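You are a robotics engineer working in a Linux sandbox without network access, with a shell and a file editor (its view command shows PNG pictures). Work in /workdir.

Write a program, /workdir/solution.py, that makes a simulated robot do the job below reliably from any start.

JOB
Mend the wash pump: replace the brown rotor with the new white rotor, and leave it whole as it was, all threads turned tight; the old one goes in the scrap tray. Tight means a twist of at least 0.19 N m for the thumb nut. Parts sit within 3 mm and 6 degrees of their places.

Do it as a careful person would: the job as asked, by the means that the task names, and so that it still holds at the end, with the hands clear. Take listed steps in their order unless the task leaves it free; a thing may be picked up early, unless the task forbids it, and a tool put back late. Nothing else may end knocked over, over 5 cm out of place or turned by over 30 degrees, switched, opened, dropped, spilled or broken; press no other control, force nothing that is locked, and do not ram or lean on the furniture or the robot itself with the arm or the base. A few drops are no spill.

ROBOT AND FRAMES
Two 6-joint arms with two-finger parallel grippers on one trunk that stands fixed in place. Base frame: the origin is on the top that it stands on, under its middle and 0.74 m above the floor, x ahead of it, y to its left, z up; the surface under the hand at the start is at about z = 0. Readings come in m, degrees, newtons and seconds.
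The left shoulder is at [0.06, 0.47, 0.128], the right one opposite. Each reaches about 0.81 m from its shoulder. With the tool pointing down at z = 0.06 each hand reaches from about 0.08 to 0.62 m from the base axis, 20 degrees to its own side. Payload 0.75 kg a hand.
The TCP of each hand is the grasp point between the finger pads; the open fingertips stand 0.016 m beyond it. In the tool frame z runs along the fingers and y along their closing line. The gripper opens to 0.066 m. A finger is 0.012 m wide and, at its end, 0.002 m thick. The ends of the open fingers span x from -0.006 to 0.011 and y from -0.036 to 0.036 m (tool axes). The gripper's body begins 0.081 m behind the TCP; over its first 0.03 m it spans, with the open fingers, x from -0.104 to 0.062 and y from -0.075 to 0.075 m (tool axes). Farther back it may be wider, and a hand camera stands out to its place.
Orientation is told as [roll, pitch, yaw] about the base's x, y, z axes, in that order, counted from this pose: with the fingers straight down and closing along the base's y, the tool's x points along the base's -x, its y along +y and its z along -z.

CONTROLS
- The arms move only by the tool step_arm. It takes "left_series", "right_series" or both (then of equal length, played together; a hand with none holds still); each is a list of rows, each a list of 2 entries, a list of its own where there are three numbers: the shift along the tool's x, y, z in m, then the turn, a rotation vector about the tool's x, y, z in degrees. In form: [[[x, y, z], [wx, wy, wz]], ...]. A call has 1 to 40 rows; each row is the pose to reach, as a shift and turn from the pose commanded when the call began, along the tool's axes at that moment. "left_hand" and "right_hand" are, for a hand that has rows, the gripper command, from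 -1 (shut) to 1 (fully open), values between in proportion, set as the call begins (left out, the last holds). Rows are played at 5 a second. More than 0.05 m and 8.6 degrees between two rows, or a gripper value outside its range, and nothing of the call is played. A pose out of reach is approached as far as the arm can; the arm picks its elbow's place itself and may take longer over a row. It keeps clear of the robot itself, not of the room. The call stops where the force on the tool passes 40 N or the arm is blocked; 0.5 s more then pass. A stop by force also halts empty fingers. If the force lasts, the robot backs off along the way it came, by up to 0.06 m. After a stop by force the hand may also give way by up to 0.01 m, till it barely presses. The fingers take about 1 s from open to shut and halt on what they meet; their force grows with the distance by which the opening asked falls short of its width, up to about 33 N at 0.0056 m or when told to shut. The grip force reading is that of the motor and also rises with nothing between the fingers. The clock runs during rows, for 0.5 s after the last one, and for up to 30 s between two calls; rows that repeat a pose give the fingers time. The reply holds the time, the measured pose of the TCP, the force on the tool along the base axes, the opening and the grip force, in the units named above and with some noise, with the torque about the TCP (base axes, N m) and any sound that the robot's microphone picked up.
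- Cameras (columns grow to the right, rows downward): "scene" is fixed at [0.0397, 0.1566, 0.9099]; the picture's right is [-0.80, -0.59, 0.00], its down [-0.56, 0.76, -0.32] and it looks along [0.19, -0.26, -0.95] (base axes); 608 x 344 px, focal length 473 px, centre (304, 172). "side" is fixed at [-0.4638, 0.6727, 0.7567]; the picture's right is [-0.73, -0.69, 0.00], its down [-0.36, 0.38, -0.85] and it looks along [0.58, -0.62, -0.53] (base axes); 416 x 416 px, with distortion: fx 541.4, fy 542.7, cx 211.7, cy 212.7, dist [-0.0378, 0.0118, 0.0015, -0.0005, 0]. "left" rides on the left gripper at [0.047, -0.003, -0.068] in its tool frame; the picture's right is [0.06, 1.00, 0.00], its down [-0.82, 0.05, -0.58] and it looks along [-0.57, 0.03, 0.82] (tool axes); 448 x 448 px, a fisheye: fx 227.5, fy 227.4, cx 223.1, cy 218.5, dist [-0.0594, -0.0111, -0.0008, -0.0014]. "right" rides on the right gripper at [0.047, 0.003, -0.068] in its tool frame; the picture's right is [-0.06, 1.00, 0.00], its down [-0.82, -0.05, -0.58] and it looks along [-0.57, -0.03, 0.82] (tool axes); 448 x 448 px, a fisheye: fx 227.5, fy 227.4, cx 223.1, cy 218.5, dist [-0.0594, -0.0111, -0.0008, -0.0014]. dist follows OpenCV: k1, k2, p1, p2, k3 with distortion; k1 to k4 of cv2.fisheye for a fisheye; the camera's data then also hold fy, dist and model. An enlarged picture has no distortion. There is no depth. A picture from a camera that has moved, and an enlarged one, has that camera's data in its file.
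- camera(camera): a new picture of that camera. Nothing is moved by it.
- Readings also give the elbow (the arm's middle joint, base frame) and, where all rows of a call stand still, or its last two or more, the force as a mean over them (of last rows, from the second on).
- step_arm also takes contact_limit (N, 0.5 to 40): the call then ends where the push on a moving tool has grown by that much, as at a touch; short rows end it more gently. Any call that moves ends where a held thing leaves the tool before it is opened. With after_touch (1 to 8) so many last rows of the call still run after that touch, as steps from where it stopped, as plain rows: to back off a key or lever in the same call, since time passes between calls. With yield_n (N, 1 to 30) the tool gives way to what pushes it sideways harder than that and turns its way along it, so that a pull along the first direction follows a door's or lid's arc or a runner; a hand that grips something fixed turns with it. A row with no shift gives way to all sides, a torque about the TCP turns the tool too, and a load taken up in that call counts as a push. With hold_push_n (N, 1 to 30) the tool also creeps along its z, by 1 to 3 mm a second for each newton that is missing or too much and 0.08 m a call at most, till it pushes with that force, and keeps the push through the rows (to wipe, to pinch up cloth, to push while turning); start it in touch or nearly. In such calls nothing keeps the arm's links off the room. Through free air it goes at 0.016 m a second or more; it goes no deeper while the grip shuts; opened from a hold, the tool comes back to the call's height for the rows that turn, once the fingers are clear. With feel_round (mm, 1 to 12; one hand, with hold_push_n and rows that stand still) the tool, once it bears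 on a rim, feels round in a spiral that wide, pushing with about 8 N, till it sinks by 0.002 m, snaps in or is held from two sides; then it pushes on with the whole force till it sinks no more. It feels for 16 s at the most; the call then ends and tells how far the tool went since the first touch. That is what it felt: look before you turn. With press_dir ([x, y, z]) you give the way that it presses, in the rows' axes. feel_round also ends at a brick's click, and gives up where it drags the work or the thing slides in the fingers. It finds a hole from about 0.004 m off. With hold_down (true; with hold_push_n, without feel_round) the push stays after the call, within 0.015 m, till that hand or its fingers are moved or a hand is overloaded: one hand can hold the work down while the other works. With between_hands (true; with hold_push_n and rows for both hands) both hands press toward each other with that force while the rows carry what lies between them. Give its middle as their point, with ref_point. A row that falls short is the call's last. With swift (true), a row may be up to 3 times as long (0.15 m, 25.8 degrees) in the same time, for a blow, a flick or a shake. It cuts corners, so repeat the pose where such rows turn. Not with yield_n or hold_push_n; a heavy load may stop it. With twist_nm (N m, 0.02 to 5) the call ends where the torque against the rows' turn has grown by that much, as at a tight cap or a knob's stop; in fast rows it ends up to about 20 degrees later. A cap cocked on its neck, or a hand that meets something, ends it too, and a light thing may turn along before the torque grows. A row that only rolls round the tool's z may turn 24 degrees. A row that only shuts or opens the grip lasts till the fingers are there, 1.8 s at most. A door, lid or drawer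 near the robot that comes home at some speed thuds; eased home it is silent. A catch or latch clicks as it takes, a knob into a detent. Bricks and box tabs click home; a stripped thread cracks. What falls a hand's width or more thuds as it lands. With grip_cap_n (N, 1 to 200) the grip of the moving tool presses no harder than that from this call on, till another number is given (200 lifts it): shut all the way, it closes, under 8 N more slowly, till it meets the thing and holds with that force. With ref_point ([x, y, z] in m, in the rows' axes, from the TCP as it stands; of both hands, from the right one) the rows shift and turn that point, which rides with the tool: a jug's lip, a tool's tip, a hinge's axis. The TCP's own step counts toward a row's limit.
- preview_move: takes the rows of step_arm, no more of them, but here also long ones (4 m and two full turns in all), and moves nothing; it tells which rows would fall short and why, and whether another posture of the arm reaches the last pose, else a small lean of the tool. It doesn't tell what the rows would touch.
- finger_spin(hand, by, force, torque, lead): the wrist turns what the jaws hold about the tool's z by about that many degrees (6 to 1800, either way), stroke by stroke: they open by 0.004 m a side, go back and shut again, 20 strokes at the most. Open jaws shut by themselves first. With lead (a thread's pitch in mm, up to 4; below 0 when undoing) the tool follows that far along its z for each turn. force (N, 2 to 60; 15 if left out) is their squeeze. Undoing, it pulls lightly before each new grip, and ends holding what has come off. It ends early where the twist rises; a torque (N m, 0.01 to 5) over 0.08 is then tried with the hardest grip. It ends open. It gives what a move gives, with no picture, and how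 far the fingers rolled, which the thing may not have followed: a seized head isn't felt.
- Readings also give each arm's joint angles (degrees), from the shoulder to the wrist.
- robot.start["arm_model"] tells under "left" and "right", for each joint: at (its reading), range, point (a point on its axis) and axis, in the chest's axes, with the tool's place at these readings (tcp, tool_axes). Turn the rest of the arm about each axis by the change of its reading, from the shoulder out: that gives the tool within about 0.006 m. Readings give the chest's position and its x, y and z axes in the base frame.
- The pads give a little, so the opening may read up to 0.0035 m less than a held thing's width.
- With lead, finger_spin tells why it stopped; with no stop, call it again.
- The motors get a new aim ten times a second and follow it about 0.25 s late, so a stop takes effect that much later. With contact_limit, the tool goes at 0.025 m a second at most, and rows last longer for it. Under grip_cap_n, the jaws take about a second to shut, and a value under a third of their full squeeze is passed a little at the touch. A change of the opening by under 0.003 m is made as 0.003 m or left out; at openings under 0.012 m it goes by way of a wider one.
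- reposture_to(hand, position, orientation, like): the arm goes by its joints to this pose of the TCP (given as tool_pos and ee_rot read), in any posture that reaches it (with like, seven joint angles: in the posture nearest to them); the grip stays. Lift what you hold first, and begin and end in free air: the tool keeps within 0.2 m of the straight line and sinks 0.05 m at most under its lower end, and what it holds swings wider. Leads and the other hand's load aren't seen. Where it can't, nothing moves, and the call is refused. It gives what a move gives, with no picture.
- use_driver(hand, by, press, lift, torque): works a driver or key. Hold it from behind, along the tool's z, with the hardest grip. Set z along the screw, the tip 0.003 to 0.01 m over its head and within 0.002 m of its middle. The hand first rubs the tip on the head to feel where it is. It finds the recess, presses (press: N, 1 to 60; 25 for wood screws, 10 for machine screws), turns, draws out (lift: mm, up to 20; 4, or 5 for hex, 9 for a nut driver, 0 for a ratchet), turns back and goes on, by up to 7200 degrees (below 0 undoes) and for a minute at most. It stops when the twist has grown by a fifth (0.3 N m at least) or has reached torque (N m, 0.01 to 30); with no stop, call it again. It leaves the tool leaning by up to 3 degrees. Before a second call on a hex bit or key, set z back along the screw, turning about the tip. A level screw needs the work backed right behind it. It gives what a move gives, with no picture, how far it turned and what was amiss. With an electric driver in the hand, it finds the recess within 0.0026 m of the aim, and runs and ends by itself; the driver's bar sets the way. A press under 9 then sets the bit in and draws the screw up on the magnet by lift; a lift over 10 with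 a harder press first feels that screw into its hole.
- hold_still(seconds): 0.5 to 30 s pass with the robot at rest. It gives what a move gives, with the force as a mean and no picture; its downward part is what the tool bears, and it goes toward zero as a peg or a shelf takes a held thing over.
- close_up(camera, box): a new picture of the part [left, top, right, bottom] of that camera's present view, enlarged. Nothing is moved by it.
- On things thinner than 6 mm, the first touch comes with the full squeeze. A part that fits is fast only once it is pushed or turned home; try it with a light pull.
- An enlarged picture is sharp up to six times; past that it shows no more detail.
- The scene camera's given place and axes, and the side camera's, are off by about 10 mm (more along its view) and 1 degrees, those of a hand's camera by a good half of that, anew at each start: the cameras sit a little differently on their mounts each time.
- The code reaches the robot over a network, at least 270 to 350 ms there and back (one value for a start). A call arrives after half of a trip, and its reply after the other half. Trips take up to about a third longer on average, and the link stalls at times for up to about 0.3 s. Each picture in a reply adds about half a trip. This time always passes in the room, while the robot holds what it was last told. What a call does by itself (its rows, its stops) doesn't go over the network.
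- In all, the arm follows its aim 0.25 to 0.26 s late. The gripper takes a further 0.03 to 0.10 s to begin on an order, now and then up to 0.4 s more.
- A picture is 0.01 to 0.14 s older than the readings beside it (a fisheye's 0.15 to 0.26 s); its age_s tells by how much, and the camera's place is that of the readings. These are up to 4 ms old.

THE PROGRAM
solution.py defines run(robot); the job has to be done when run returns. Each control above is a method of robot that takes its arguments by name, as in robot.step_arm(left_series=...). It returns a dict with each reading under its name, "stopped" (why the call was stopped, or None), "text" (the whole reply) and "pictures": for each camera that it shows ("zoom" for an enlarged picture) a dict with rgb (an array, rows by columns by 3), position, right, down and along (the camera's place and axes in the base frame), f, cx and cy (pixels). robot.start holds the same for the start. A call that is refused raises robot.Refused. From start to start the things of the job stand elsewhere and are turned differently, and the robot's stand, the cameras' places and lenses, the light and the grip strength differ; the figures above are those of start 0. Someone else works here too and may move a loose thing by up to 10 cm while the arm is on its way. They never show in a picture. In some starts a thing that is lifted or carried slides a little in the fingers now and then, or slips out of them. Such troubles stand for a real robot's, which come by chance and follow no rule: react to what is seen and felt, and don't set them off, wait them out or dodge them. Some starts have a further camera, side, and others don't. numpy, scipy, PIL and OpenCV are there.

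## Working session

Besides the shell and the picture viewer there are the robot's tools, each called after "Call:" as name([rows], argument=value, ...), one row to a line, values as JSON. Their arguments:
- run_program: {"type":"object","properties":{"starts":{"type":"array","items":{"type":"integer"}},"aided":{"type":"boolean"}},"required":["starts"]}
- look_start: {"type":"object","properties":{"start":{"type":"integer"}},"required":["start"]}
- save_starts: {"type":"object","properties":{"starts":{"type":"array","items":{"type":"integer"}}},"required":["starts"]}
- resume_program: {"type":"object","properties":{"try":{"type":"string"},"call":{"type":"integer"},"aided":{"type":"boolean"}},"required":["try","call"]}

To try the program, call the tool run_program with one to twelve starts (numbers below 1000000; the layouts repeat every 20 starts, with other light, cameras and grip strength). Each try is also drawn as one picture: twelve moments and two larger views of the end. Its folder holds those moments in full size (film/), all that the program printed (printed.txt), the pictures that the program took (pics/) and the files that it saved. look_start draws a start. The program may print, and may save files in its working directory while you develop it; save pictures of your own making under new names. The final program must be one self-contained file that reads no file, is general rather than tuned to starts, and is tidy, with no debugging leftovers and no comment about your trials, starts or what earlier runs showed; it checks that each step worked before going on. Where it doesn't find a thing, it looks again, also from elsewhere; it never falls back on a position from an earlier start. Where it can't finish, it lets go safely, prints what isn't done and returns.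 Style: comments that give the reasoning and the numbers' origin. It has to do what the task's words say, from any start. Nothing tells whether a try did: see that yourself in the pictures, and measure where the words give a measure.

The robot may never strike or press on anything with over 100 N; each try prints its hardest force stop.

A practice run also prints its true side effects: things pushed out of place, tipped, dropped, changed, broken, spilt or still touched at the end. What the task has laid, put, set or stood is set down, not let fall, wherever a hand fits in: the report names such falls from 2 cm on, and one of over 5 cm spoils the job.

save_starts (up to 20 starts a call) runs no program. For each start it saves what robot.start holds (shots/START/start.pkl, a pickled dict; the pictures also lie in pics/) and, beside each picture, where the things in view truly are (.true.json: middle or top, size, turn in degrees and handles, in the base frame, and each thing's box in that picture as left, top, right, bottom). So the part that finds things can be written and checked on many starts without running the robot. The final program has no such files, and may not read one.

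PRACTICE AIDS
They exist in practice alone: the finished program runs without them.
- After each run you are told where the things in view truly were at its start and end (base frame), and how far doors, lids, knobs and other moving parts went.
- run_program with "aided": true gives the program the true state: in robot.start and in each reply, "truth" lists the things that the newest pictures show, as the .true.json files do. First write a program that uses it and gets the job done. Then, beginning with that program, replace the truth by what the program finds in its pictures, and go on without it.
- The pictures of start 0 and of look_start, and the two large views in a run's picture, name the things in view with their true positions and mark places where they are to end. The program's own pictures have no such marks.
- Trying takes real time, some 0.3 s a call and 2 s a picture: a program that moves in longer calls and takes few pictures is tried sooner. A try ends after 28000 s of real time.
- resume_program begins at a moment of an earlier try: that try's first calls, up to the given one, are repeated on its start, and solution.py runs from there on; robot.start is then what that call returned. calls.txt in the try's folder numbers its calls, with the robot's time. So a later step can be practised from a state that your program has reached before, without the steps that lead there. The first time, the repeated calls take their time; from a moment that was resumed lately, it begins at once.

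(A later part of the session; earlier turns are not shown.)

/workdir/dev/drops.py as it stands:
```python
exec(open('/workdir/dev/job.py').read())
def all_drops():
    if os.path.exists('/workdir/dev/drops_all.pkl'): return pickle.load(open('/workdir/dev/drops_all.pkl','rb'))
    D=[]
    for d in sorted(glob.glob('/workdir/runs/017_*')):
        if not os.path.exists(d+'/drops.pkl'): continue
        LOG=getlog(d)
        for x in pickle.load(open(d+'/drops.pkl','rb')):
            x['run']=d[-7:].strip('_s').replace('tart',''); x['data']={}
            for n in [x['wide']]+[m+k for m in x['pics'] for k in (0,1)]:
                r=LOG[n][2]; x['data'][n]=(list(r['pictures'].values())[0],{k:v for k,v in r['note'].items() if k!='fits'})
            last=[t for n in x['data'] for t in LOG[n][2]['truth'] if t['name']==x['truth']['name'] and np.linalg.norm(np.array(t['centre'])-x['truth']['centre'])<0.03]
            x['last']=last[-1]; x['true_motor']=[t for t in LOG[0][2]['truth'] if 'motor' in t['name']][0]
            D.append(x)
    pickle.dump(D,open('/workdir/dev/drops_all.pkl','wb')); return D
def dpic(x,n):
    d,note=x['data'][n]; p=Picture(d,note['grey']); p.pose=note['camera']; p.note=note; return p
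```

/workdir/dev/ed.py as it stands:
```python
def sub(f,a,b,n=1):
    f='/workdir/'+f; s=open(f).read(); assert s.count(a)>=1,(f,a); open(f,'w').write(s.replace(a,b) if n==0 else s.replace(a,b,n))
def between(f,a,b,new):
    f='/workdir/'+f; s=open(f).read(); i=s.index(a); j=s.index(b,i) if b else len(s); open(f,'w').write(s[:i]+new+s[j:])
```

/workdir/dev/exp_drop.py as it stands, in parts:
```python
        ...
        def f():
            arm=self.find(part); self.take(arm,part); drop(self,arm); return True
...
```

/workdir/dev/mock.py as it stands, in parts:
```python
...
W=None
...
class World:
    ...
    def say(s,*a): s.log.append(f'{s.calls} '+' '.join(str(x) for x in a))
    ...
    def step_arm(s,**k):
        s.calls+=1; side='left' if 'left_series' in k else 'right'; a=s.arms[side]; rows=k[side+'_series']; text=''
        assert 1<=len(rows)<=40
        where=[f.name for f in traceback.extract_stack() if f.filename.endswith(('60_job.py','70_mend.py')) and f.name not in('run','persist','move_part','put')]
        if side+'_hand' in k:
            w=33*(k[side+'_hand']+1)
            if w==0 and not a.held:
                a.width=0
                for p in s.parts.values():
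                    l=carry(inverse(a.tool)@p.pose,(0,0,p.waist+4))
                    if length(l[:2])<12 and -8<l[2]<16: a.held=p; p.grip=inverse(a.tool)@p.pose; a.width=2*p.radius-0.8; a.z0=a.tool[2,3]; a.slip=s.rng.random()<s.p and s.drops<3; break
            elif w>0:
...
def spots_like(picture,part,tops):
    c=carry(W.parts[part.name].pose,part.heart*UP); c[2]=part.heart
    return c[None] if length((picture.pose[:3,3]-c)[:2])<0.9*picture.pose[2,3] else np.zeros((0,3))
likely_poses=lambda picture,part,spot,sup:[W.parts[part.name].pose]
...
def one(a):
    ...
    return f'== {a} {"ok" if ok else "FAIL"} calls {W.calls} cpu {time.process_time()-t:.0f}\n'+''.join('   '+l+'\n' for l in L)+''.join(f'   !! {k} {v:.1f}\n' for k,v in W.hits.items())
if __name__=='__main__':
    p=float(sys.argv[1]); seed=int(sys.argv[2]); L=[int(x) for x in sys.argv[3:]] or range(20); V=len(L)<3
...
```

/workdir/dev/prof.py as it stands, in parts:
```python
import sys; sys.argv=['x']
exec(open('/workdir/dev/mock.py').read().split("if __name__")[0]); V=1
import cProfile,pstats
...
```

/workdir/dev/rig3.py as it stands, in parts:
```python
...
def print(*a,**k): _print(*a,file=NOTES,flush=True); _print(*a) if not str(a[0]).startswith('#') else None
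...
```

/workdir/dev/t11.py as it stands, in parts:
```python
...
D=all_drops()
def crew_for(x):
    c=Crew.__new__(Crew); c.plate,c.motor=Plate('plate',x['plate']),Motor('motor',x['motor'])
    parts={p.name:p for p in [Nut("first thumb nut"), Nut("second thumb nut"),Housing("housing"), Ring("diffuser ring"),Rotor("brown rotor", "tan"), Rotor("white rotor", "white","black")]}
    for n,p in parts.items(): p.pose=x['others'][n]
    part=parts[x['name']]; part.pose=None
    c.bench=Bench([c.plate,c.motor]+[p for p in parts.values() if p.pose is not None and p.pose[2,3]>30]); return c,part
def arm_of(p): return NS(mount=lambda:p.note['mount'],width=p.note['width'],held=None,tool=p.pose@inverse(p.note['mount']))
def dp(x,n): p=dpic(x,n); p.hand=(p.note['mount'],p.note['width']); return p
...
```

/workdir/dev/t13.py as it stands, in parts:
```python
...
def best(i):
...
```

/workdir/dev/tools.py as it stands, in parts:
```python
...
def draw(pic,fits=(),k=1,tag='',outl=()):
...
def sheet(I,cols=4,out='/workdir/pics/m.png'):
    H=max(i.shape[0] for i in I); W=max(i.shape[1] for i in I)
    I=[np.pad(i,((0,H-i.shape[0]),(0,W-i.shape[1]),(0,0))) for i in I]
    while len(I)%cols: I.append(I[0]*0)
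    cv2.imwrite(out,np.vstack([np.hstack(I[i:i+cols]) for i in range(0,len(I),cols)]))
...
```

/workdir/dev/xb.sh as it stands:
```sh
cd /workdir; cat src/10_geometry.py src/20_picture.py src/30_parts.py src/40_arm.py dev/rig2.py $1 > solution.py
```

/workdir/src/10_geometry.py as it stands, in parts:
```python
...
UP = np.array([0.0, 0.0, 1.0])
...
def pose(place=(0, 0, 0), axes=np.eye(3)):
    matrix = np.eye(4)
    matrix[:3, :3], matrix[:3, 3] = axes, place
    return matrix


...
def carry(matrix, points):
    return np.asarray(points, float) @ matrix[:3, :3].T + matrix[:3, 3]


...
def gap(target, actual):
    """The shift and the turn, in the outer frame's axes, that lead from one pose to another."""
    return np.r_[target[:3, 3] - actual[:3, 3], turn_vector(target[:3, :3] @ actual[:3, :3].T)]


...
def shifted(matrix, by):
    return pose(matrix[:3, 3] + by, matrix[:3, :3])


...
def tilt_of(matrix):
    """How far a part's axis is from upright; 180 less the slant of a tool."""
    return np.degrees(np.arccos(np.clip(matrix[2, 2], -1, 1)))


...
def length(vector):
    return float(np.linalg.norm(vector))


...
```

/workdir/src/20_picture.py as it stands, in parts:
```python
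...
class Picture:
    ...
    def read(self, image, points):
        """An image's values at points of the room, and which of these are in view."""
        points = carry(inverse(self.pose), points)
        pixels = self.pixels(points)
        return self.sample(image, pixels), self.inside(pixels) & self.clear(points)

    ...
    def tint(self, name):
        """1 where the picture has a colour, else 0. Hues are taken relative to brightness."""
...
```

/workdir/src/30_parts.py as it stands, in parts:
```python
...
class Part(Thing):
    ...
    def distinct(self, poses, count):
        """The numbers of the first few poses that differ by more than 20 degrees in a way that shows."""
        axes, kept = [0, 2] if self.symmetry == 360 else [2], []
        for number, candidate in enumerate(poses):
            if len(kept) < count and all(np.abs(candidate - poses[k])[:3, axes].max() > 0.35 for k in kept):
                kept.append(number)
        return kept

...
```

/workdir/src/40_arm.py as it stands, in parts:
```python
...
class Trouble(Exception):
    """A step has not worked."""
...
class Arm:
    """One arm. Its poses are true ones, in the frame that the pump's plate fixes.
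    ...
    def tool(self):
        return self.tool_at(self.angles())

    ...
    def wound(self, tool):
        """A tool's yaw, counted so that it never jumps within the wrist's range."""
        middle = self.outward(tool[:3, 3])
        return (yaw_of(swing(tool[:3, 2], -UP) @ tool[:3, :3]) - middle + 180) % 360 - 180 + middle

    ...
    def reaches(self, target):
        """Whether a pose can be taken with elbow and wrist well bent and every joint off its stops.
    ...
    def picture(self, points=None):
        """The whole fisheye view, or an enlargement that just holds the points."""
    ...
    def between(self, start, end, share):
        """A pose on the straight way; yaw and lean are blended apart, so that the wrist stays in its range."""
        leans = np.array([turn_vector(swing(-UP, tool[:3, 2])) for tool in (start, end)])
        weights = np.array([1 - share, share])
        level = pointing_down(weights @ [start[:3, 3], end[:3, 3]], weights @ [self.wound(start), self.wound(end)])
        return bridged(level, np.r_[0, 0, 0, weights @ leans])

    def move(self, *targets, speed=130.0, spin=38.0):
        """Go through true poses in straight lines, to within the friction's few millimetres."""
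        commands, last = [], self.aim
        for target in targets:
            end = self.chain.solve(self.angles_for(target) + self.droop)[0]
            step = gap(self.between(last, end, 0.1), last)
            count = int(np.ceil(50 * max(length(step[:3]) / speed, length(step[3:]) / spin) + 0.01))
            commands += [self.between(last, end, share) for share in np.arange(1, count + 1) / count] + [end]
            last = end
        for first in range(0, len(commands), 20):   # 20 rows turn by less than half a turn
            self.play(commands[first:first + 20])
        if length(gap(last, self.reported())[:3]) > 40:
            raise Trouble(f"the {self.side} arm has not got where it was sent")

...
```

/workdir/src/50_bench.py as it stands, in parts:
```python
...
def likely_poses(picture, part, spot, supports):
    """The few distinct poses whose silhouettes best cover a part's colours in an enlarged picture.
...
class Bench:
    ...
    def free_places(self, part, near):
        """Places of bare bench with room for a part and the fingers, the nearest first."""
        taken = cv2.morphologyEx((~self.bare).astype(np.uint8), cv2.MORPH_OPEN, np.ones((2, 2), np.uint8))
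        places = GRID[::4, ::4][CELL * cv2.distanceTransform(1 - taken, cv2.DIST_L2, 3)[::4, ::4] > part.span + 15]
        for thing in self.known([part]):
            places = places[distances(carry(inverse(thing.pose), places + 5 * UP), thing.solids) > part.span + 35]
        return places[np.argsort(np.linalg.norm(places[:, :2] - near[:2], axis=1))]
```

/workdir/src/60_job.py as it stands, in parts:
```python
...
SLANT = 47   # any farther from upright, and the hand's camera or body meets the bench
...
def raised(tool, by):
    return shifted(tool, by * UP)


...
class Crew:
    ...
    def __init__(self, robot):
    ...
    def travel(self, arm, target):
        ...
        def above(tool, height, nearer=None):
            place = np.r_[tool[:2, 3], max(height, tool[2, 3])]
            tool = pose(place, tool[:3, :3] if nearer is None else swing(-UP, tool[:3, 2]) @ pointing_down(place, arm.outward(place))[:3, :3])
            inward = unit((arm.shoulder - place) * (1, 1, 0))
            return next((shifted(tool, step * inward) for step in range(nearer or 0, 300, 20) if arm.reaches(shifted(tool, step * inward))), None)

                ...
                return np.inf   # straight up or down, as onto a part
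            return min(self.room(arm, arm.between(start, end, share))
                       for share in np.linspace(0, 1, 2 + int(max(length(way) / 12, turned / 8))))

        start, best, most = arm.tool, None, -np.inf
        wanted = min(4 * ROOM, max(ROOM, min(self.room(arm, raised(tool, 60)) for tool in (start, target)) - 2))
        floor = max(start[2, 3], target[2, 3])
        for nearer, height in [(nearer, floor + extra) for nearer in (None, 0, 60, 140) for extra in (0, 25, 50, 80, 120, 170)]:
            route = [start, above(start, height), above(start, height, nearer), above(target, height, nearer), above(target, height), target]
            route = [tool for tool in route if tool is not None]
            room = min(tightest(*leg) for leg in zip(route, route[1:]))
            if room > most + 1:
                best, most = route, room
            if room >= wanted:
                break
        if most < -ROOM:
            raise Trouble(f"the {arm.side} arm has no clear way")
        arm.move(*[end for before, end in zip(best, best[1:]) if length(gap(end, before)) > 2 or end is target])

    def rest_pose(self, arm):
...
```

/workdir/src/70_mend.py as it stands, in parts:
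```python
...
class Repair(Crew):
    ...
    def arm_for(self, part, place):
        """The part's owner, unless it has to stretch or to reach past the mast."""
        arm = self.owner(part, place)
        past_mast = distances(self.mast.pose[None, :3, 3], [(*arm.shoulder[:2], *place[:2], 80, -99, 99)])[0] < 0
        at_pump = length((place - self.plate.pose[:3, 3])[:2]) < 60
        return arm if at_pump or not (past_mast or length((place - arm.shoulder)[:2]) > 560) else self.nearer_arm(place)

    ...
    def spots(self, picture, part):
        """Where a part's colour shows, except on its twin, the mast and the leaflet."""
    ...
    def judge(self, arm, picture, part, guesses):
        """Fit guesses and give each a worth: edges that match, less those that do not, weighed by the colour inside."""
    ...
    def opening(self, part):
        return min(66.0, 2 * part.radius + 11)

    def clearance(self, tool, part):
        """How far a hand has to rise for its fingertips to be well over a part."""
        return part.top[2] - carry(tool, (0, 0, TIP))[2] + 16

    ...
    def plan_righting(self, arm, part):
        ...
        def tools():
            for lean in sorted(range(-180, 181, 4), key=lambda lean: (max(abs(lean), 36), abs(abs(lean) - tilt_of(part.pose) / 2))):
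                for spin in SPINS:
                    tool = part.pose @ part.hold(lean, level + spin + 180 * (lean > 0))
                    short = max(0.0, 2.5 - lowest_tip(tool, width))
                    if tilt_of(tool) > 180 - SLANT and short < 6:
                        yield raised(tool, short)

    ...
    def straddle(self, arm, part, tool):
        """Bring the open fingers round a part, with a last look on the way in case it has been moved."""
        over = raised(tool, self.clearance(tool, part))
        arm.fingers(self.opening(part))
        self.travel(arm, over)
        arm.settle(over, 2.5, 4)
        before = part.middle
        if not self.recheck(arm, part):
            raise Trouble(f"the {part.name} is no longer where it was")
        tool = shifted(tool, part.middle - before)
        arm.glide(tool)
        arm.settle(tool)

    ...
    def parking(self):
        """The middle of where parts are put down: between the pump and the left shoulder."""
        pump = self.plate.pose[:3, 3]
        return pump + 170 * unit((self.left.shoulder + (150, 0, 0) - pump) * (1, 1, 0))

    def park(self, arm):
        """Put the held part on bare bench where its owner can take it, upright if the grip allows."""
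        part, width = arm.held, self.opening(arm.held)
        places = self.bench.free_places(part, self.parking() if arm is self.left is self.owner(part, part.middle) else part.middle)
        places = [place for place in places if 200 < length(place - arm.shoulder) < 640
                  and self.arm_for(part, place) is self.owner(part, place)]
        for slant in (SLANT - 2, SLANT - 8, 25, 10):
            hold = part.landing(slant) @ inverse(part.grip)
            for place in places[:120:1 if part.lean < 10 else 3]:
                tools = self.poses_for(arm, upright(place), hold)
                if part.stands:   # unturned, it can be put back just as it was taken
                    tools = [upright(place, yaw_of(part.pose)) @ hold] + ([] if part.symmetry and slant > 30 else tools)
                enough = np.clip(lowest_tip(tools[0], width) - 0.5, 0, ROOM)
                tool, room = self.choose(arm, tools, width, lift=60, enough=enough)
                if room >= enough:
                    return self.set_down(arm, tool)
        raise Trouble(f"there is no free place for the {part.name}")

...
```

```bash
cd /workdir && cat > /tmp/d.py <<'EOF'
import sys; A=sys.argv[1:]; sys.argv=['x']
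exec(open('/workdir/dev/mock.py').read().split("if __name__")[0]); V=1
_m=Arm.move
def mv(self,*T,**k):
    if int(A[3])<=W.calls<=int(A[4]): W.say(self.side,self.tool[:3,3],round(self.wound(self.tool)),'->',[(t[:3,3].round(),round(self.wound(t)),round(180-tilt_of(t))) for t in T],[f.name for f in traceback.extract_stack() if f.filename.endswith(('60_job.py','70_mend.py'))][2:])
    if W.calls>int(A[4]): raise KeyError
    _m(self,*T,**k)
Arm.move=mv
def ti(self,*a): Exception.__init__(self,*a); W.say('TROUBLE',a,[(f.name,f.lineno) for f in traceback.extract_stack() if f.filename.endswith(('60_job.py','70_mend.py'))][2:]) if 'reach' not in a[0] else None
Trouble.__init__=ti
print(one((int(A[0]),int(A[1]),float(A[2]))).replace('array',''))
EOF
export OMP_NUM_THREADS=1; python /tmp/d.py 2 102 0.25 125 177 2>&1 | cut -c1-330 > /tmp/a & python /tmp/d.py 10 110 0.25 90 135 2>&1 | cut -c1-330 > /tmp/b; wait; grep -v '^ *File\|^    \S' /tmp/a /tmp/b -h
```

```text
== (2, 102, 0.25) FAIL calls 181 cpu 35
   78 set first thumb nut [184. 256.   7.] 0 -> 0
   127 DROP second thumb nut [80. 69.  7.] 0
   127 TROUBLE ('the left arm was stopped: held thing left the tool',) [('take_off', 458), ('move_part', 451), ('take', 440), ('lift', 219)]
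   127 >> the left arm was stopped: held thing left the tool; trying again
   130 left [172.84  29.43 179.04] 74 -> [(([173.,  29., 220.]), 74, 1), (([176.,  17., 220.]), -76, 0), (([176.,  17., 195.]), -76, 0)] ['take_off', 'move_part', 'find', 'search', 'identify', 'look_at', 'travel']
   135 left [175.78  17.47 194.85] -76 -> [(([176.,  17., 261.]), -76, 0), (([215.,   8., 261.]), -31, 0), (([215.,   8., 261.]), -31, 0)] ['take_off', 'move_part', 'find', 'search', 'overlook', 'look_at', 'travel']
   138 left [214.6    8.17 260.84] -31 -> [(([ 60., 107., 261.]), -57, 35), (([ 60., 107.,  89.]), -57, 35)] ['take_off', 'move_part', 'find', 'search', 'identify', 'look_at', 'travel']
   140 left [ 59.83 106.76  89.08] -57 -> [(([ 60., 107., 240.]), -57, 35), (([300., 470., 240.]), 0, 0), (([300., 470., 240.]), 0, 0)] ['take_off', 'move_part', 'find', 'search', 'wide_pictures', 'travel']
   142 left [299.9 469.9 240. ] 0 -> [(([300., 470., 261.]), 0, 0), (([279., 164., 261.]), -55, 0), (([279., 164., 261.]), -55, 0)] ['take_off', 'move_part', 'find', 'search', 'wide_pictures', 'overlook', 'look_at', 'travel']
   144 left [279.35 163.65 260.85] -55 -> [(([300., 470., 261.]), 0, 0), (([300., 470., 240.]), 0, 0)] ['take_off', 'move_part', 'find', 'search', 'wide_pictures', 'use', 'travel']
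   145 right [ 299.9 -470.1  240. ] 0 -> [(([ 300., -470.,  240.]), 0, 0)] ['take_off', 'move_part', 'find', 'search', 'wide_pictures', 'use', 'calibrate', 'travel']
   147 right [ 299.9 -470.1  240. ] 0 -> [(([164.,  40., 240.]), 79, 12), (([164.,  40., 219.]), 79, 12)] ['take_off', 'move_part', 'find', 'search', 'wide_pictures', 'use', 'calibrate', 'look_at', 'travel']
   152 right [163.68  39.71 218.56] 79 -> [(([159.,  17., 219.]), 79, 0), (([159.,  17., 162.]), 79, 0)] ['take_off', 'move_part', 'find', 'search', 'wide_pictures', 'use', 'calibrate', 'look_at', 'travel']
   155 right [159.03  16.5  162.25] 79 -> [(([159.,  17., 172.]), 79, 0), (([171.,  42., 172.]), 89, 24), (([171.,  42., 172.]), 89, 24)] ['take_off', 'move_part', 'find', 'search', 'wide_pictures', 'use', 'calibrate', 'look_at', 'travel']
   158 right [170.84  42.42 171.84] 89 -> [(([168.,  42., 172.]), 84, 24), (([168.,  42., 172.]), 84, 24)] ['take_off', 'move_part', 'find', 'search', 'wide_pictures', 'use', 'calibrate', 'look_at', 'travel']
   161 right [167.57  42.49 171.84] 84 -> [(([168.,  42., 262.]), 84, 24), (([ 278., -164.,  262.]), 55, 0), (([ 278., -164.,  262.]), 55, 0)] ['take_off', 'move_part', 'find', 'search', 'wide_pictures', 'overlook', 'look_at', 'travel']
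   163 right [ 277.64 -163.71  262.25] 55 -> [(([ 300., -470.,  262.]), 0, 0), (([ 300., -470.,  240.]), 0, 0)] ['take_off', 'move_part', 'find', 'search', 'wide_pictures', 'use', 'travel']
   164 left [299.9 469.9 240. ] 0 -> [(([300., 470., 286.]), 0, 0), (([293.,  78., 286.]), 56, 0), (([303.,  60., 261.]), 56, 0)] ['take_off', 'move_part', 'find', 'search', 'wide_pictures', 'overlook', 'look_at', 'travel']
   167 left [303.48  60.4  260.84] 56 -> [(([ 87., 184., 261.]), -85, 0), (([ 87., 184., 261.]), -85, 0)] ['take_off', 'move_part', 'find', 'search', 'wide_pictures', 'overlook', 'look_at', 'travel']
   170 left [ 86.94 183.8  260.84] -85 -> [(([300., 470., 261.]), 0, 0), (([300., 470., 240.]), 0, 0)] ['take_off', 'move_part', 'find', 'search', 'wide_pictures', 'use', 'travel']
   171 right [ 299.9  -470.11  239.98] 0 -> [(([ 300., -470.,  262.]), 0, 0), (([  86., -185.,  262.]), 85, 0), (([  86., -185.,  262.]), 85, 0)] ['take_off', 'move_part', 'find', 'search', 'wide_pictures', 'overlook', 'look_at', 'travel']
   173 right [  85.51 -184.72  262.24] 85 -> [(([ 300., -470.,  262.]), 0, 0), (([ 300., -470.,  240.]), 0, 0)] ['take_off', 'move_part', 'find', 'search', 'wide_pictures', 'use', 'travel']
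   174 left [299.9  469.9  239.99] 0 -> [(([300., 470., 261.]), 0, 0), (([396., 392., 261.]), -14, 0), (([396., 392., 261.]), -14, 0)] ['take_off', 'move_part', 'find', 'search', 'wide_pictures', 'overlook', 'look_at', 'travel']
   176 TROUBLE ('the second thumb nut is nowhere to be seen',) [('take_off', 458), ('move_part', 448), ('find', 130), ('search', 124)]
   176 >> the second thumb nut is nowhere to be seen; trying again
   176 left [396.04 392.06 260.84] -14 -> [(([176.,  17., 261.]), -76, 0), (([176.,  17., 195.]), -76, 0)] ['take_off', 'move_part', 'find', 'search', 'identify', 'look_at', 'travel']
   181 Traceback (most recent call last):
       ~~~~~~~^^
           ~~~~~~~~~~~~~~^^^^^^^^^^^^^^^^^^^^^^^^^^^^^^^^^^^^^^^^^^^^^^^^^^^^^^^^
                          ^^^^^^^^^^^^^^
KeyError


== (10, 110, 0.25) FAIL calls 136 cpu 40
   92 DROP first thumb nut [262. 122.  12.] 90
   92 TROUBLE ('the left arm was stopped: held thing left the tool',) [('take_off', 458), ('move_part', 451), ('take', 440), ('lift', 219)]
   92 >> the left arm was stopped: held thing left the tool; trying again
   95 left [272.31  84.07 178.81] 88 -> [(([272.,  84., 220.]), 88, 1), (([278.,  73., 220.]), -62, 0), (([278.,  73., 195.]), -62, 0)] ['take_off', 'move_part', 'find', 'search', 'identify', 'look_at', 'travel']
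   100 left [278.18  73.11 195.16] -62 -> [(([278.,  73., 261.]), -62, 0), (([298.,  44., 261.]), -61, 0), (([298.,  44., 261.]), -61, 0)] ['take_off', 'move_part', 'find', 'search', 'overlook', 'look_at', 'travel']
   103 left [297.55  44.45 261.16] -61 -> [(([261., 129., 261.]), -60, 12), (([261., 129., 100.]), -60, 12)] ['take_off', 'move_part', 'find', 'search', 'identify', 'look_at', 'travel']
   106 left [260.89 128.75  99.6 ] -60 -> [(([228., 153., 100.]), -40, 12), (([228., 153.,  95.]), -40, 12)] ['take_off', 'move_part', 'find', 'search', 'identify', 'look_at', 'travel']
   108 left [228.23 152.97  95.49] -40 -> [(([228., 153., 106.]), -40, 12), (([271., 113., 106.]), -60, 0), (([271., 113., 106.]), -60, 0)] ['take_off', 'move_part', 'find', 'look_at', 'travel']
   112 left [270.82 113.1  105.56] -60 -> [(([271., 113., 131.]), -60, 0), (([261., 125., 131.]), 72, 16), (([261., 125.,  55.]), 72, 16)] ['take_off', 'move_part', 'take', 'straddle', 'travel']
   121 left [260.91 124.67  47.29] 72 -> [(([261., 125.,  79.]), 72, 16), (([255., 190.,  79.]), -11, 39), (([255., 190.,  54.]), -11, 39)] ['take_off', 'move_part', 'park', 'set_down', 'travel']
   123 left [255.4  190.12  54.14] -11 -> [(([255., 190.,  33.]), -11, 39)] ['take_off', 'move_part', 'park', 'set_down']
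   127 set first thumb nut [248. 192.  12.] 57 -> 90
   129 TROUBLE ('the left arm has no clear way',) [('take_off', 458), ('move_part', 448), ('find', 130), ('search', 117), ('overlook', 173), ('look_at', 115), ('travel', 83)]
   129 >> the left arm has no clear way; trying again
   130 left [255.4  190.13  91.4 ] -11 -> [(([277., 155., 261.]), -56, 0), (([277., 155., 261.]), -56, 0)] ['take_off', 'move_part', 'find', 'search', 'overlook', 'look_at', 'travel']
   133 left [276.63 155.   261.16] -56 -> [(([259., 193., 261.]), -11, 0), (([259., 193.,  99.]), -11, 0)] ['take_off', 'move_part', 'find', 'search', 'identify', 'look_at', 'travel']
   136 Traceback (most recent call last):
       ~~~~~~~^^
           ~~~~~~~~~~~~~~^^^^^^^^^^^^^^^^^^^^^^^^^^^^^^^^^^^^^^^^^^^^^^^^^^^^^^^^
       ~~~~~~~~~~~~~^^^^^^^^^^^^^^^^^^^^^^^^^^^^^^^^^^^^^^^^^^^^^^^^
                          ^^^^^^^^^^^^^^
KeyError
```

```bash
cd /workdir && python - <<'EOF'
exec(open('dev/ed.py').read())
sub('src/60_job.py',"""            route = [start, above(start, height), above(start, height, nearer), above(target, height, nearer), above(target, height), target]
            route = [tool for tool in route if tool is not None]
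""","""            out, back = ([tool, above(tool, min(height, 130)), above(tool, height), above(tool, height, nearer)] for tool in (start, target))
            route = [tool for tool in out + back[::-1] if tool is not None]
""")
sub('src/60_job.py',"""        arm.move(*[end for before, end in zip(best, best[1:]) if length(gap(end, before)) > 2 or end is target])
""","""        corners = [start]
        for tool, after in zip(best[1:], best[2:]):
            if length(gap(tool, corners[-1])) + length(gap(after, tool)) > length(gap(after, corners[-1])) + 1:
                corners.append(tool)
        arm.move(*corners[1:], target)
""")
sub('dev/mock.py',"return c[None] if length((picture.pose[:3,3]-c)[:2])<0.9*picture.pose[2,3] else","return c[None] if length((picture.pose[:3,3]-c)[:2])<(0.9 if picture.pose[2,3]>250 else 1.5)*picture.pose[2,3] else")
sub('src/70_mend.py',"""        over = raised(tool, self.clearance(tool, part))
""","""        back = UP if part.stands else tool[:3, 2] / tool[2, 2]   # a fallen part may overhang the place where it is taken
        over = shifted(tool, self.clearance(tool, part) * back)
""")
EOF
time OMP_NUM_THREADS=1 timeout 570 python dev/mock.py 0.25 1 1 2 8 10 11 14 15 16 17 18 19 9 2>&1 | cut -c1-220
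```

```text
== (1, 101, 0.25) ok calls 647 cpu 84
   292 DROP diffuser ring [154. 161.  13.] 180
   407 DROP housing [266. 160.  27.] 120
   538 DROP second thumb nut [184. 173.  12.] 90
   !! hit housing put_in>take>straddle -5.0
== (2, 102, 0.25) FAIL calls 304 cpu 91
   78 set first thumb nut [184. 256.   7.] 0 -> 0
   127 DROP second thumb nut [80. 69.  7.] 0
   127 >> the left arm was stopped: held thing left the tool; trying again
   170 set housing [264. 336.  28.] 0 -> 0
   197 set diffuser ring [104. 272.  12.] 0 -> 0
   236 DROP brown rotor [52. 95. 23.] 0
   236 >> the right arm was stopped: held thing left the tool; trying again
   268 DROP brown rotor [ 77. 133.  23.] 180
   268 >> the left arm was stopped: held thing left the tool; trying again
   300 set brown rotor [-104.   64.   15.] 97 -> 75
   301 >> the left arm has no clear way; trying again
   303 >> the left arm has no clear way; trying again
   304 >> a place is out of the left arm's reach; trying again
   304 >> a place is out of the left arm's reach; trying again
   304 >> Stopped, since a place is out of the left arm's reach. Not done: put the brown rotor in the scrap tray, put in the white rotor, put in the diffuser ring, put in the housing, screw on the first thumb nut, screw 
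   304 >> a place is out of the left arm's reach; trying again
   304 >> a place is out of the left arm's reach; trying again
== (8, 108, 0.25) ok calls 509 cpu 63
   125 DROP second thumb nut [215.   5.   7.] 0
   159 DROP housing [256.  53.  51.] 120
   186 DROP housing [271.  18.  29.] 90
== (10, 110, 0.25) ok calls 555 cpu 66
   91 DROP first thumb nut [262. 122.  12.] 90
   147 DROP first thumb nut [171. 225.   7.] 0
   203 DROP second thumb nut [279. -64.   7.] 0
   !! hit plate screw_on>park>set_down -5.1
   !! hit motor screw_on>park>set_down -5.1
   !! hit mast screw_on>park>set_down -5.1
   !! hit leaflet screw_on>park>set_down -5.1
   !! hit tray screw_on>park>set_down -5.1
   !! hit first thumb nut screw_on>park>set_down -5.1
   !! hit housing screw_on>park>set_down -5.1
   !! hit diffuser ring screw_on>park>set_down -5.1
   !! hit brown rotor screw_on>park>set_down -5.1
   !! hit white rotor screw_on>park>set_down -5.1
== (11, 111, 0.25) ok calls 556 cpu 55
   70 DROP first thumb nut [231. 220.   7.] 0
   329 DROP housing [189. 278.  27.] 120
   379 DROP housing [308. 404.  28.] 0
   !! hit housing put_in>take>straddle -6.8
== (14, 114, 0.25) FAIL calls 212 cpu 62
   97 set first thumb nut [248. 304.   7.] 0 -> 0
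   145 DROP second thumb nut [344.  33.   7.] 0
   145 >> the left arm was stopped: held thing left the tool; trying again
   179 DROP housing [383.  81.  27.] 120
   179 >> the left arm was stopped: held thing left the tool; trying again
   198 >> a place is out of the left arm's reach; trying again
   204 >> a place is out of the left arm's reach; trying again
   210 >> Stopped, since a place is out of the left arm's reach. Not done: take off the housing, take off the diffuser ring, put the brown rotor in the scrap tray, put in the white rotor, put in the diffuser ring, put in
== (15, 115, 0.25) ok calls 592 cpu 70
   70 DROP first thumb nut [367. 152.  12.] 90
   127 DROP first thumb nut [219. 317.   7.] 180
   468 DROP first thumb nut [299. 216.   7.] 0
== (16, 116, 0.25) ok calls 600 cpu 86
   213 DROP diffuser ring [269. -25.  13.] 180
   272 DROP diffuser ring [108. 185.  12.] 0
   305 DROP brown rotor [171. -67.  23.] 180
== (17, 117, 0.25) ok calls 604 cpu 92
   88 DROP first thumb nut [210. 186.  12.] 90
   197 DROP housing [158.  68.  27.] 120
   377 DROP white rotor [ 186. -149.   15.] 75
   !! hit housing take_off>take>straddle -6.4
   !! hit diffuser ring take_off>take>straddle -4.6
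== (18, 118, 0.25) ok calls 525 cpu 45
   319 DROP housing [188. 423.  29.] 90
   342 DROP housing [196. 374.  29.] 90
   349 >> the robot has refused a call: row [10.61 29.49 -1.92 -6.23  1.05  7.41]; trying again
   !! reach put_in>find>search>overlook>look_at>travel 4.5
== (19, 119, 0.25) ok calls 603 cpu 72
   143 DROP second thumb nut [226. -35.   7.] 180
   203 DROP second thumb nut [ 97. 246.  12.] 90
   318 DROP brown rotor [334. 164.  23.] 0
== (9, 109, 0.25) ok calls 662 cpu 84
   149 DROP second thumb nut [ 218. -116.    7.] 180
   301 DROP housing [188. 108.  29.] 90
   355 DROP diffuser ring [259.  73.  23.] 90
real	7m31.543s
user	14m13.863s
sys	0m17.958s
```

```bash
cd /workdir && python - <<'EOF'
exec(open('dev/ed.py').read())
sub('src/40_arm.py',"""            step = gap(self.between(last, end, 0.1), last)
            count = int(np.ceil(50 * max(length(step[:3]) / speed, length(step[3:]) / spin) + 0.01))
""","""            tenths = [self.between(last, end, share) for share in np.linspace(0, 1, 11)]
            seconds = 10 * max(max(length(step[:3]) / speed, length(step[3:]) / spin) for step in map(gap, tenths[1:], tenths))
            count = int(5 * seconds) + 1
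""")
sub('src/70_mend.py',"if tilt_of(tool) > 180 - SLANT and short < 6:","if tilt_of(tool) > 180 - SLANT and short < 6 and arm.reaches(tool @ pose((0, 0, -90))):")
between('src/70_mend.py',"        part, width = arm.held, self.opening(arm.held)\n        places","        for slant in",'''        part, width, front = arm.held, self.opening(arm.held), np.array([280.0, 0, 0])   # both arms reach there
        owner = self.owner(part, part.middle)
        places = self.bench.free_places(part, front if arm is not owner else self.parking() if arm is self.left else part.middle)
        places = [place for place in places if 200 < length(place - arm.shoulder) < 640 and place[0] > 60
                  and self.arm_for(part, place) is self.owner(part, place)]
''')
EOF
time OMP_NUM_THREADS=1 timeout 570 python dev/mock.py 0.25 1 2 14 18 17 2>&1 | cut -c1-220
```

```text
== (2, 102, 0.25) ok calls 623 cpu 90
   126 DROP second thumb nut [80. 69.  7.] 0
   235 DROP brown rotor [52. 95. 23.] 0
   267 DROP brown rotor [ 77. 133.  23.] 180
   !! hit tray throw_away>park>set_down -7.8
   !! hit plate screw_on>park>set_down -4.9
   !! hit motor screw_on>park>set_down -4.9
   !! hit mast screw_on>park>set_down -4.9
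   !! hit leaflet screw_on>park>set_down -4.9
   !! hit tray screw_on>park>set_down -4.9
   !! hit first thumb nut screw_on>park>set_down -4.9
   !! hit housing screw_on>park>set_down -4.9
   !! hit diffuser ring screw_on>park>set_down -4.9
   !! hit brown rotor screw_on>park>set_down -4.9
   !! hit white rotor screw_on>park>set_down -4.9
== (14, 114, 0.25) ok calls 527 cpu 75
   145 DROP second thumb nut [344.  33.   7.] 0
   179 DROP housing [383.  81.  27.] 120
   236 DROP housing [151. 338.  28.] 0
   !! hit housing take_off>take>straddle -5.3
   !! hit housing back_off -7.4
== (18, 118, 0.25) ok calls 525 cpu 49
   319 DROP housing [188. 423.  29.] 90
   342 DROP housing [196. 374.  29.] 90
   349 >> the robot has refused a call: row [10.61 29.49 -1.92 -6.23  1.05  7.41]; trying again
   !! reach put_in>find>search>overlook>look_at>travel 4.5
== (17, 117, 0.25) ok calls 604 cpu 92
   88 DROP first thumb nut [210. 186.  12.] 90
   197 DROP housing [158.  68.  27.] 120
   377 DROP white rotor [ 186. -149.   15.] 75
   !! hit housing take_off>take>straddle -6.4
   !! hit diffuser ring take_off>take>straddle -4.6
real	3m3.948s
user	5m1.468s
sys	0m5.896s
```

```bash
cd /workdir && cat dev/t11.py
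```

```text
exec(open('/workdir/dev/drops.py').read())
import time, itertools
from multiprocessing import Pool
cv2.setNumThreads(1)
D=all_drops()
def crew_for(x):
    c=Crew.__new__(Crew); c.plate,c.motor=Plate('plate',x['plate']),Motor('motor',x['motor'])
    parts={p.name:p for p in [Nut("first thumb nut"), Nut("second thumb nut"),Housing("housing"), Ring("diffuser ring"),Rotor("brown rotor", "tan"), Rotor("white rotor", "white","black")]}
    for n,p in parts.items(): p.pose=x['others'][n]
    part=parts[x['name']]; part.pose=None
    c.bench=Bench([c.plate,c.motor]+[p for p in parts.values() if p.pose is not None and p.pose[2,3]>30]); return c,part
def arm_of(p): return NS(mount=lambda:p.note['mount'],width=p.note['width'],held=None,tool=p.pose@inverse(p.note['mount']))
def dp(x,n): p=dpic(x,n); p.hand=(p.note['mount'],p.note['width']); return p
def one(i):
    x=D[i]; c,part=crew_for(x); t=time.process_time()
    true=1000*np.array(x['last']['centre'])+(x['plate'][:3,3]-(1000*np.array(x['true_motor']['centre'])+(14,0,0)))*(1,1,0)
    tops=c.bench.tops(); rank=[]
    for n in (x['wide'],x['pics'][0]):
        S=spots_like(dp(x,n),part,tops); d=[length((s-true)[:2]) for s in S]; k=[j for j in range(len(S)) if d[j]<40]; rank.append(f"{k[0] if k else '-'}/{len(S)}")
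    m=x['pics'][0]; z=dp(x,m+1); s=S[np.argmin(d)] if k else true
    G=likely_poses(z,part,s,np.array([0.]))
    G+=[g@pose((0,0,2*part.heart),turn([180,0,0])) for g in G[:2]] if part.heart<15 else []
    fits=[c.fit(arm_of(z),z,part,g,[4,4,4,8,8,8],15) for g in G]
    worth=lambda f:f.count*(2-1/max(f.share,0.01))
    order=sorted(range(len(fits)),key=lambda j:-worth(fits[j])); top=[]
    for j in order:
        f=fits[j]; f.j=j
        if all(np.abs(f.pose-g.pose)[:3,[0,2] if part.symmetry==360 else [2]].max()>0.3 for g in top): top.append(f)
    out=f"{i:2d} {x['name'][:14]:14s} t{x['last']['tilt']:3d} {time.process_time()-t:4.1f}s {rank} "+' | '.join(f"#{f.j} t{tilt_of(f.pose):3.0f} {f.share:.2f} {worth(f):3.0f}" for f in top[:3])+f"  d{carry(top[0].pose,(0,0,part.height/2))-true}"
    return out,[draw(z,top[:1],k=220/z.size[0],tag=i)]
if __name__=='__main__':
    ids=[int(a) for a in sys.argv[1:]] or range(len(D))
    R=Pool(2).map(one,ids,1)
    for o,_ in R: print(o)
    sheet([im for _,I in R for im in I],9)
```

```bash
cd /workdir && cat > dev/t19.py <<'EOF'
exec(open('/workdir/dev/t11.py').read().split('def one(i)')[0])
K=220 if len(sys.argv)<2 else 500
def one(i):
    x=D[i]; c,part=crew_for(x); t=time.process_time(); c.mast=c.leaflet=None
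    true=1000*np.array(x['last']['centre'])+(x['plate'][:3,3]-(1000*np.array(x['true_motor']['centre'])+(14,0,0)))*(1,1,0)
    rank=[]
    for n in (x['wide'],x['pics'][0]):
        S=Repair.spots(c,dp(x,n),part); d=[length((s-true)[:2]) for s in S]; k=[j for j in range(len(S)) if d[j]<40]; rank.append(f"{k[0] if k else '-'}/{len(S)}")
    m=x['pics'][0]; z=dp(x,m+1); s=S[k[0]] if k else true
    G=likely_poses(z,part,s,np.unique([0,s[2]-part.heart]) if k else np.array([0.]))
    firsts=sorted([f for f in Repair.judge(c,arm_of(z),z,part,G) if f.share>0.4 and f.colour>0.4],key=lambda f:-f.worth)
    firsts=[firsts[k] for k in part.distinct([f.pose for f in firsts],4)]
    z2=dp(x,x['pics'][min(1,len(x['pics'])-1)]+1)
    seconds=Repair.judge(c,arm_of(z2),z2,part,[f.pose for f in firsts])
    P=sorted(zip(firsts,seconds),key=lambda p:-p[0].worth-p[1].worth)
    out=f"{i:2d} {x['name'][:14]:14s} t{x['last']['tilt']:3d} {time.process_time()-t:4.1f}s {rank} "+' | '.join(f"t{tilt_of(a.pose):3.0f}/{tilt_of(b.pose):3.0f} {a.share:.2f}/{b.share:.2f} c{a.colour:.2f}/{b.colour:.2f} {a.worth+b.worth:3.0f}" for a,b in P[:2])+(f"  d{carry(P[0][1].pose,(0,0,part.height/2))-true}" if P else '')
    return out,[draw(z,[p[0] for p in P[:1]],k=K/z.size[0],tag=i),draw(z2,[p[1] for p in P[:1]],k=K/z2.size[0],tag=i)]
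if __name__=='__main__':
    ids=[int(a) for a in sys.argv[1:]] or range(len(D))
    R=Pool(2).map(one,ids,1)
    for o,_ in R: print(o)
    sheet([im for _,I in R for im in I],4 if len(ids)<17 else 10)
EOF
time OMP_NUM_THREADS=1 python dev/t19.py
```

```text
 0 first thumb nu t  0  3.3s ['3/4', '0/1'] t 11/  0 0.86/0.96 c0.85/1.00 142 | t180/180 0.55/0.45 c1.00/0.99  -4  d[-0.83 -0.18  0.7 ]
 1 second thumb n t112  2.6s ['-/5', '1/2'] t110/110 0.64/0.68 c0.94/0.89  53 | t 84/ 79 0.54/0.39 c0.83/0.73 -36  d[ 0.71 -1.17 -2.05]
 2 first thumb nu t 90  2.3s ['0/4', '0/1'] t 92/ 90 0.85/0.79 c0.75/0.87 101 | t179/179 0.44/0.46 c0.67/0.87 -77  d[10.37 -1.17  0.36]
 3 second thumb n t180  3.4s ['0/8', '0/4'] t179/180 0.95/0.80 c1.00/1.00 228 | t  0/  0 0.76/0.75 c0.81/0.99  96  d[5.31 1.38 0.46]
 4 housing        t  0 12.8s ['0/3', '0/4'] t  1/  0 0.75/0.82 c0.98/0.99 320 | t  0/  0 0.62/0.73 c0.91/0.91 180  d[ 4.77 19.33  0.31]
 5 diffuser ring  t180  2.8s ['0/1', '0/1'] t180/179 0.98/1.00 c1.00/1.00 346 | t  0/  0 0.79/0.80 c1.00/1.00 183  d[  6.99 -11.33  -3.21]
 6 first thumb nu t  0  3.0s ['0/3', '0/2'] t  9/  1 0.82/0.97 c0.86/1.00 137 | t 30/  2 0.45/0.97 c0.92/1.00  72  d[0.28 0.6  0.2 ]
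 7 second thumb n t 90  2.9s ['1/7', '0/5'] t 90/ 93 0.73/0.72 c0.75/0.75  45  d[-0.1  -0.96  1.8 ]
 8 housing        t122  9.8s ['0/4', '0/3'] t121/121 0.91/0.92 c0.96/0.97 378 | t121/121 0.86/0.83 c0.97/0.97 347  d[  9.73  -3.05 -13.06]
 9 diffuser ring  t  0  3.0s ['0/1', '0/1'] t  0/  0 0.99/1.00 c1.00/1.00 309 | t180/180 0.69/0.71 c1.00/1.00 143  d[ 0.08  1.39 -0.72]
10 first thumb nu t180  3.8s ['0/4', '0/1'] t180/180 0.80/0.79 c1.00/0.99 181 | t  0/  0 0.70/0.68 c0.87/0.99  73  d[2.78 0.12 0.66]
11 second thumb n t 90  3.1s ['1/4', '0/1'] t 90/ 91 0.96/0.90 c0.73/0.71 101 | t 56/ 61 0.63/0.81 c0.81/0.85  56  d[ 8.81  0.06 -0.36]
12 housing        t  0 11.2s ['0/6', '0/2'] t  0/  1 0.70/0.70 c0.88/1.00 123 | t  1/  0 0.51/0.33 c0.74/0.71 -106  d[ -6.98 -76.82   0.61]
13 diffuser ring  t  0  2.2s ['0/1', '0/1'] t  0/  0 0.99/0.98 c1.00/1.00 306 | t180/180 0.71/0.69 c1.00/1.00 139  d[ 5.58 -0.16 -0.75]
14 first thumb nu t180  2.6s ['0/4', '0/1'] t179/178 0.92/0.75 c1.00/1.00 207 | t  0/  0 0.76/0.77 c0.82/1.00 102  d[5.37 1.79 0.85]
15 second thumb n t  0  3.1s ['1/4', '0/2'] t  1/  0 0.82/0.97 c0.84/1.00 156 | t172/169 0.62/0.65 c1.00/1.00  70  d[ 5.41 -2.08  0.67]
16 housing        t  0  9.2s ['0/6', '0/1'] t  0/  0 0.76/0.79 c0.98/0.99 308 | t  0/  0 0.68/0.73 c0.89/0.99 219  d[-5.73  8.96  0.24]
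17 diffuser ring  t180  2.6s ['0/1', '0/1'] t180/179 0.97/0.97 c1.00/1.00 298 | t  0/  0 0.76/0.77 c1.00/1.00 150  d[ 0.78  4.21 -1.75]
18 first thumb nu t  0  3.4s ['0/4', '0/2'] t  0/  0 0.96/0.96 c0.87/0.92 181 | t167/173 0.58/0.68 c1.00/1.00  66  d[-0.75  0.63  0.86]
19 second thumb n t  0  3.4s ['1/6', '1/4'] t  0/  0 0.97/0.99 c0.91/1.00 197 | t165/171 0.58/0.68 c1.00/1.00  69  d[-0.39  0.76  1.1 ]
20 housing        t  0  8.7s ['0/5', '0/3'] t  1/  0 0.85/0.75 c0.93/0.94 327 | t  1/  0 0.77/0.67 c0.85/0.91 210  d[-3.14 16.71 -0.76]
21 diffuser ring  t  0  2.7s ['0/1', '0/1'] t  0/  0 1.00/0.93 c1.00/1.00 293 | t180/180 0.71/0.66 c1.00/1.00 131  d[-0.94  0.21 -1.03]
22 first thumb nu t180  3.3s ['0/3', '0/1'] t180/180 0.87/0.87 c1.00/1.00 228 | t  0/  1 0.75/0.79 c0.93/0.98 110  d[ 0.75  0.25 -0.05]
23 second thumb n t 90  3.0s ['2/3', '1/3'] t 90/ 90 0.99/0.96 c0.75/0.75 146 | t 81/ 95 0.42/0.26 c0.83/0.88 -68  d[ 0.37 -0.32  1.86]
24 housing        t  0 10.0s ['0/4', '0/4'] t  0/  0 0.85/0.94 c0.99/0.99 432 | t  1/  0 0.79/0.89 c0.90/0.90 342  d[-8.63 14.62 -0.63]
25 diffuser ring  t180  2.8s ['0/1', '0/1'] t179/179 0.95/0.97 c1.00/1.00 324 | t  0/  0 0.76/0.77 c1.00/1.00 166  d[ 0.13  0.56 -0.12]
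26 first thumb nu t180  3.5s ['0/3', '0/1'] t180/178 0.77/0.81 c1.00/1.00 177 | t  0/  0 0.64/0.73 c0.91/0.99  73  d[ 1.32 -1.02 -0.39]
27 second thumb n t  0  3.3s ['1/3', '1/2'] t  0/  0 0.87/0.99 c0.86/1.00 173 | t169/169 0.57/0.63 c1.00/1.00  52  d[ 1.51  0.09 -0.14]
28 housing        t  0 11.0s ['0/3', '0/2'] t  1/  1 0.69/0.75 c1.00/0.99 242 | t  1/  1 0.66/0.70 c0.92/0.95 177  d[-8.31 12.32 -0.91]
29 first thumb nu t  0  3.5s ['0/4', '0/2'] t  0/  0 0.95/0.99 c0.86/1.00 190 | t168/169 0.61/0.67 c1.00/1.00  74  d[-0.56 -0.41  1.15]
30 second thumb n t  0  3.4s ['0/4', '0/2'] t  0/  0 0.96/0.99 c0.90/1.00 194 | t168/169 0.64/0.68 c1.00/1.00  84  d[-1.22 -0.11  1.23]
31 housing        t 90 11.6s ['0/4', '0/3'] t 90/ 90 0.89/0.79 c0.78/0.74 278 | t 90/ 90 0.82/0.76 c0.75/0.74 232  d[  3.13   5.54 -15.69]
32 diffuser ring  t  0  2.8s ['0/1', '0/1'] t  0/  0 0.99/1.00 c1.00/1.00 312 | t180/180 0.71/0.71 c1.00/1.00 147  d[-0.35 -0.09 -0.83]
33 white rotor    t 76  2.4s ['2/5', '0/1'] 
34 first thumb nu t180  3.2s ['0/3', '0/2'] t180/180 0.87/0.80 c1.00/1.00 205 | t149/178 0.52/0.80 c0.99/1.00  85  d[0.86 0.85 0.38]
35 second thumb n t 90  2.9s ['2/3', '0/1'] t 90/ 91 0.95/0.98 c1.00/1.00 172 | t 90/ 89 0.52/0.57 c0.96/1.00  16  d[-1.28 -0.24  1.05]
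36 housing        t  0 12.3s ['0/6', '0/3'] t  1/  0 0.64/0.70 c0.96/0.98 184 | t  0/  0 0.62/0.65 c0.88/0.89 110  d[-11.16  10.92  -0.34]
37 diffuser ring  t 90  2.6s ['0/1', '0/1'] t 89/ 90 0.74/0.85 c0.69/1.00 132 | t 86/ 90 0.66/0.76 c0.95/1.00 108  d[ 0.52  0.23 -0.31]
38 first thumb nu t  0  2.9s ['0/4', '0/2'] t  0/  0 0.70/0.98 c0.82/1.00 132 | t 32/  3 0.46/0.97 c0.90/1.00  73  d[1.8  0.56 0.37]
39 second thumb n t180  2.5s ['1/4', '1/2'] t179/179 0.86/0.80 c1.00/0.98 201 | t  0/  0 0.60/0.76 c0.84/0.99  66  d[2.72 0.04 0.76]
40 housing        t 90 10.8s ['0/4', '0/3'] t 90/ 90 0.82/0.95 c0.83/0.98 311 | t113/ 93 0.51/0.78 c0.78/0.93  76  d[ -1.95   6.44 -15.71]
41 diffuser ring  t  0  2.9s ['0/1', '0/1'] t  1/  0 1.00/1.00 c1.00/1.00 278 | t179/180 0.63/0.71 c1.00/0.98 109  d[ 1.43  1.66 -0.33]
42 brown rotor    t 76  2.7s ['0/10', '0/2'] t 76/ 77 0.78/0.78 c0.42/0.84  71  d[-2.27 -0.55 -2.65]
43 white rotor    t 76  2.4s ['2/3', '0/1'] t 76/ 77 0.80/0.63 c0.57/0.63  35  d[ 2.98  0.94 -3.14]
real	1m47.006s
user	3m25.672s
sys	0m4.063s
```

```bash
cd /workdir && cat > /tmp/e.py <<'EOF'
exec(open('/workdir/dev/t11.py').read().split('def one(i)')[0])
I=[]
for i in (33,42,43,12):
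    x=D[i]; c,part=crew_for(x); c.mast=c.leaflet=None
    true=1000*np.array(x['last']['centre'])+(x['plate'][:3,3]-(1000*np.array(x['true_motor']['centre'])+(14,0,0)))*(1,1,0)
    m=x['pics'][0]; z=dp(x,m+1); S=Repair.spots(c,dp(x,m),part); s=S[0]
    G=likely_poses(z,part,s,np.array([0.])); F=sorted(Repair.judge(c,arm_of(z),z,part,G),key=lambda f:-f.count*f.share)
    print(i,s,true,x['truth']['centre'],[(round(tilt_of(f.pose)),round(f.share,2),round(float(f.colour),2)) for f in F[:6]])
    I.append(draw(z,F[:1],k=400/z.size[0],tag=i)); col=np.dstack([z.tint(part.tints[0]),z.tint('black'),z.tint('grey')*0.4]); I.append(cv2.resize((col*255).astype(np.uint8),I[-1].shape[1::-1]))
sheet(I,4)
EOF
OMP_NUM_THREADS=1 python /tmp/e.py
```

```text
33 [ 96. 272.  38.] [ 95. 257.  14.] [0.087, 0.268, 0.014] [(76, 0.89, 0.35), (95, 0.33, 0.38), (164, 0.26, 0.45), (161, 0.21, 0.57), (78, 0.17, 0.47), (78, 0.17, 0.6)]
42 [416. -16.  38.] [415.   -17.03  14.  ] [0.419, -0.024, 0.014] [(76, 0.78, 0.42), (76, 0.78, 0.42), (137, 0.3, 0.56), (166, 0.18, 0.36), (68, 0.16, 0.51), (81, 0.15, 0.49)]
43 [404. 472.  38.] [399.   464.97  14.  ] [0.403, 0.458, 0.014] [(76, 0.8, 0.57), (76, 0.8, 0.57), (153, 0.27, 0.65), (178, 0.21, 0.64), (178, 0.21, 0.64), (57, 0.17, 0.51)]
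12 [180. 312.  20.] [171.99 342.9   28.  ] [0.168, 0.352, 0.028] [(0, 0.7, 0.88), (0, 0.7, 0.88), (88, 0.54, 0.51), (88, 0.54, 0.51), (112, 0.54, 0.49), (75, 0.44, 0.34)]
```

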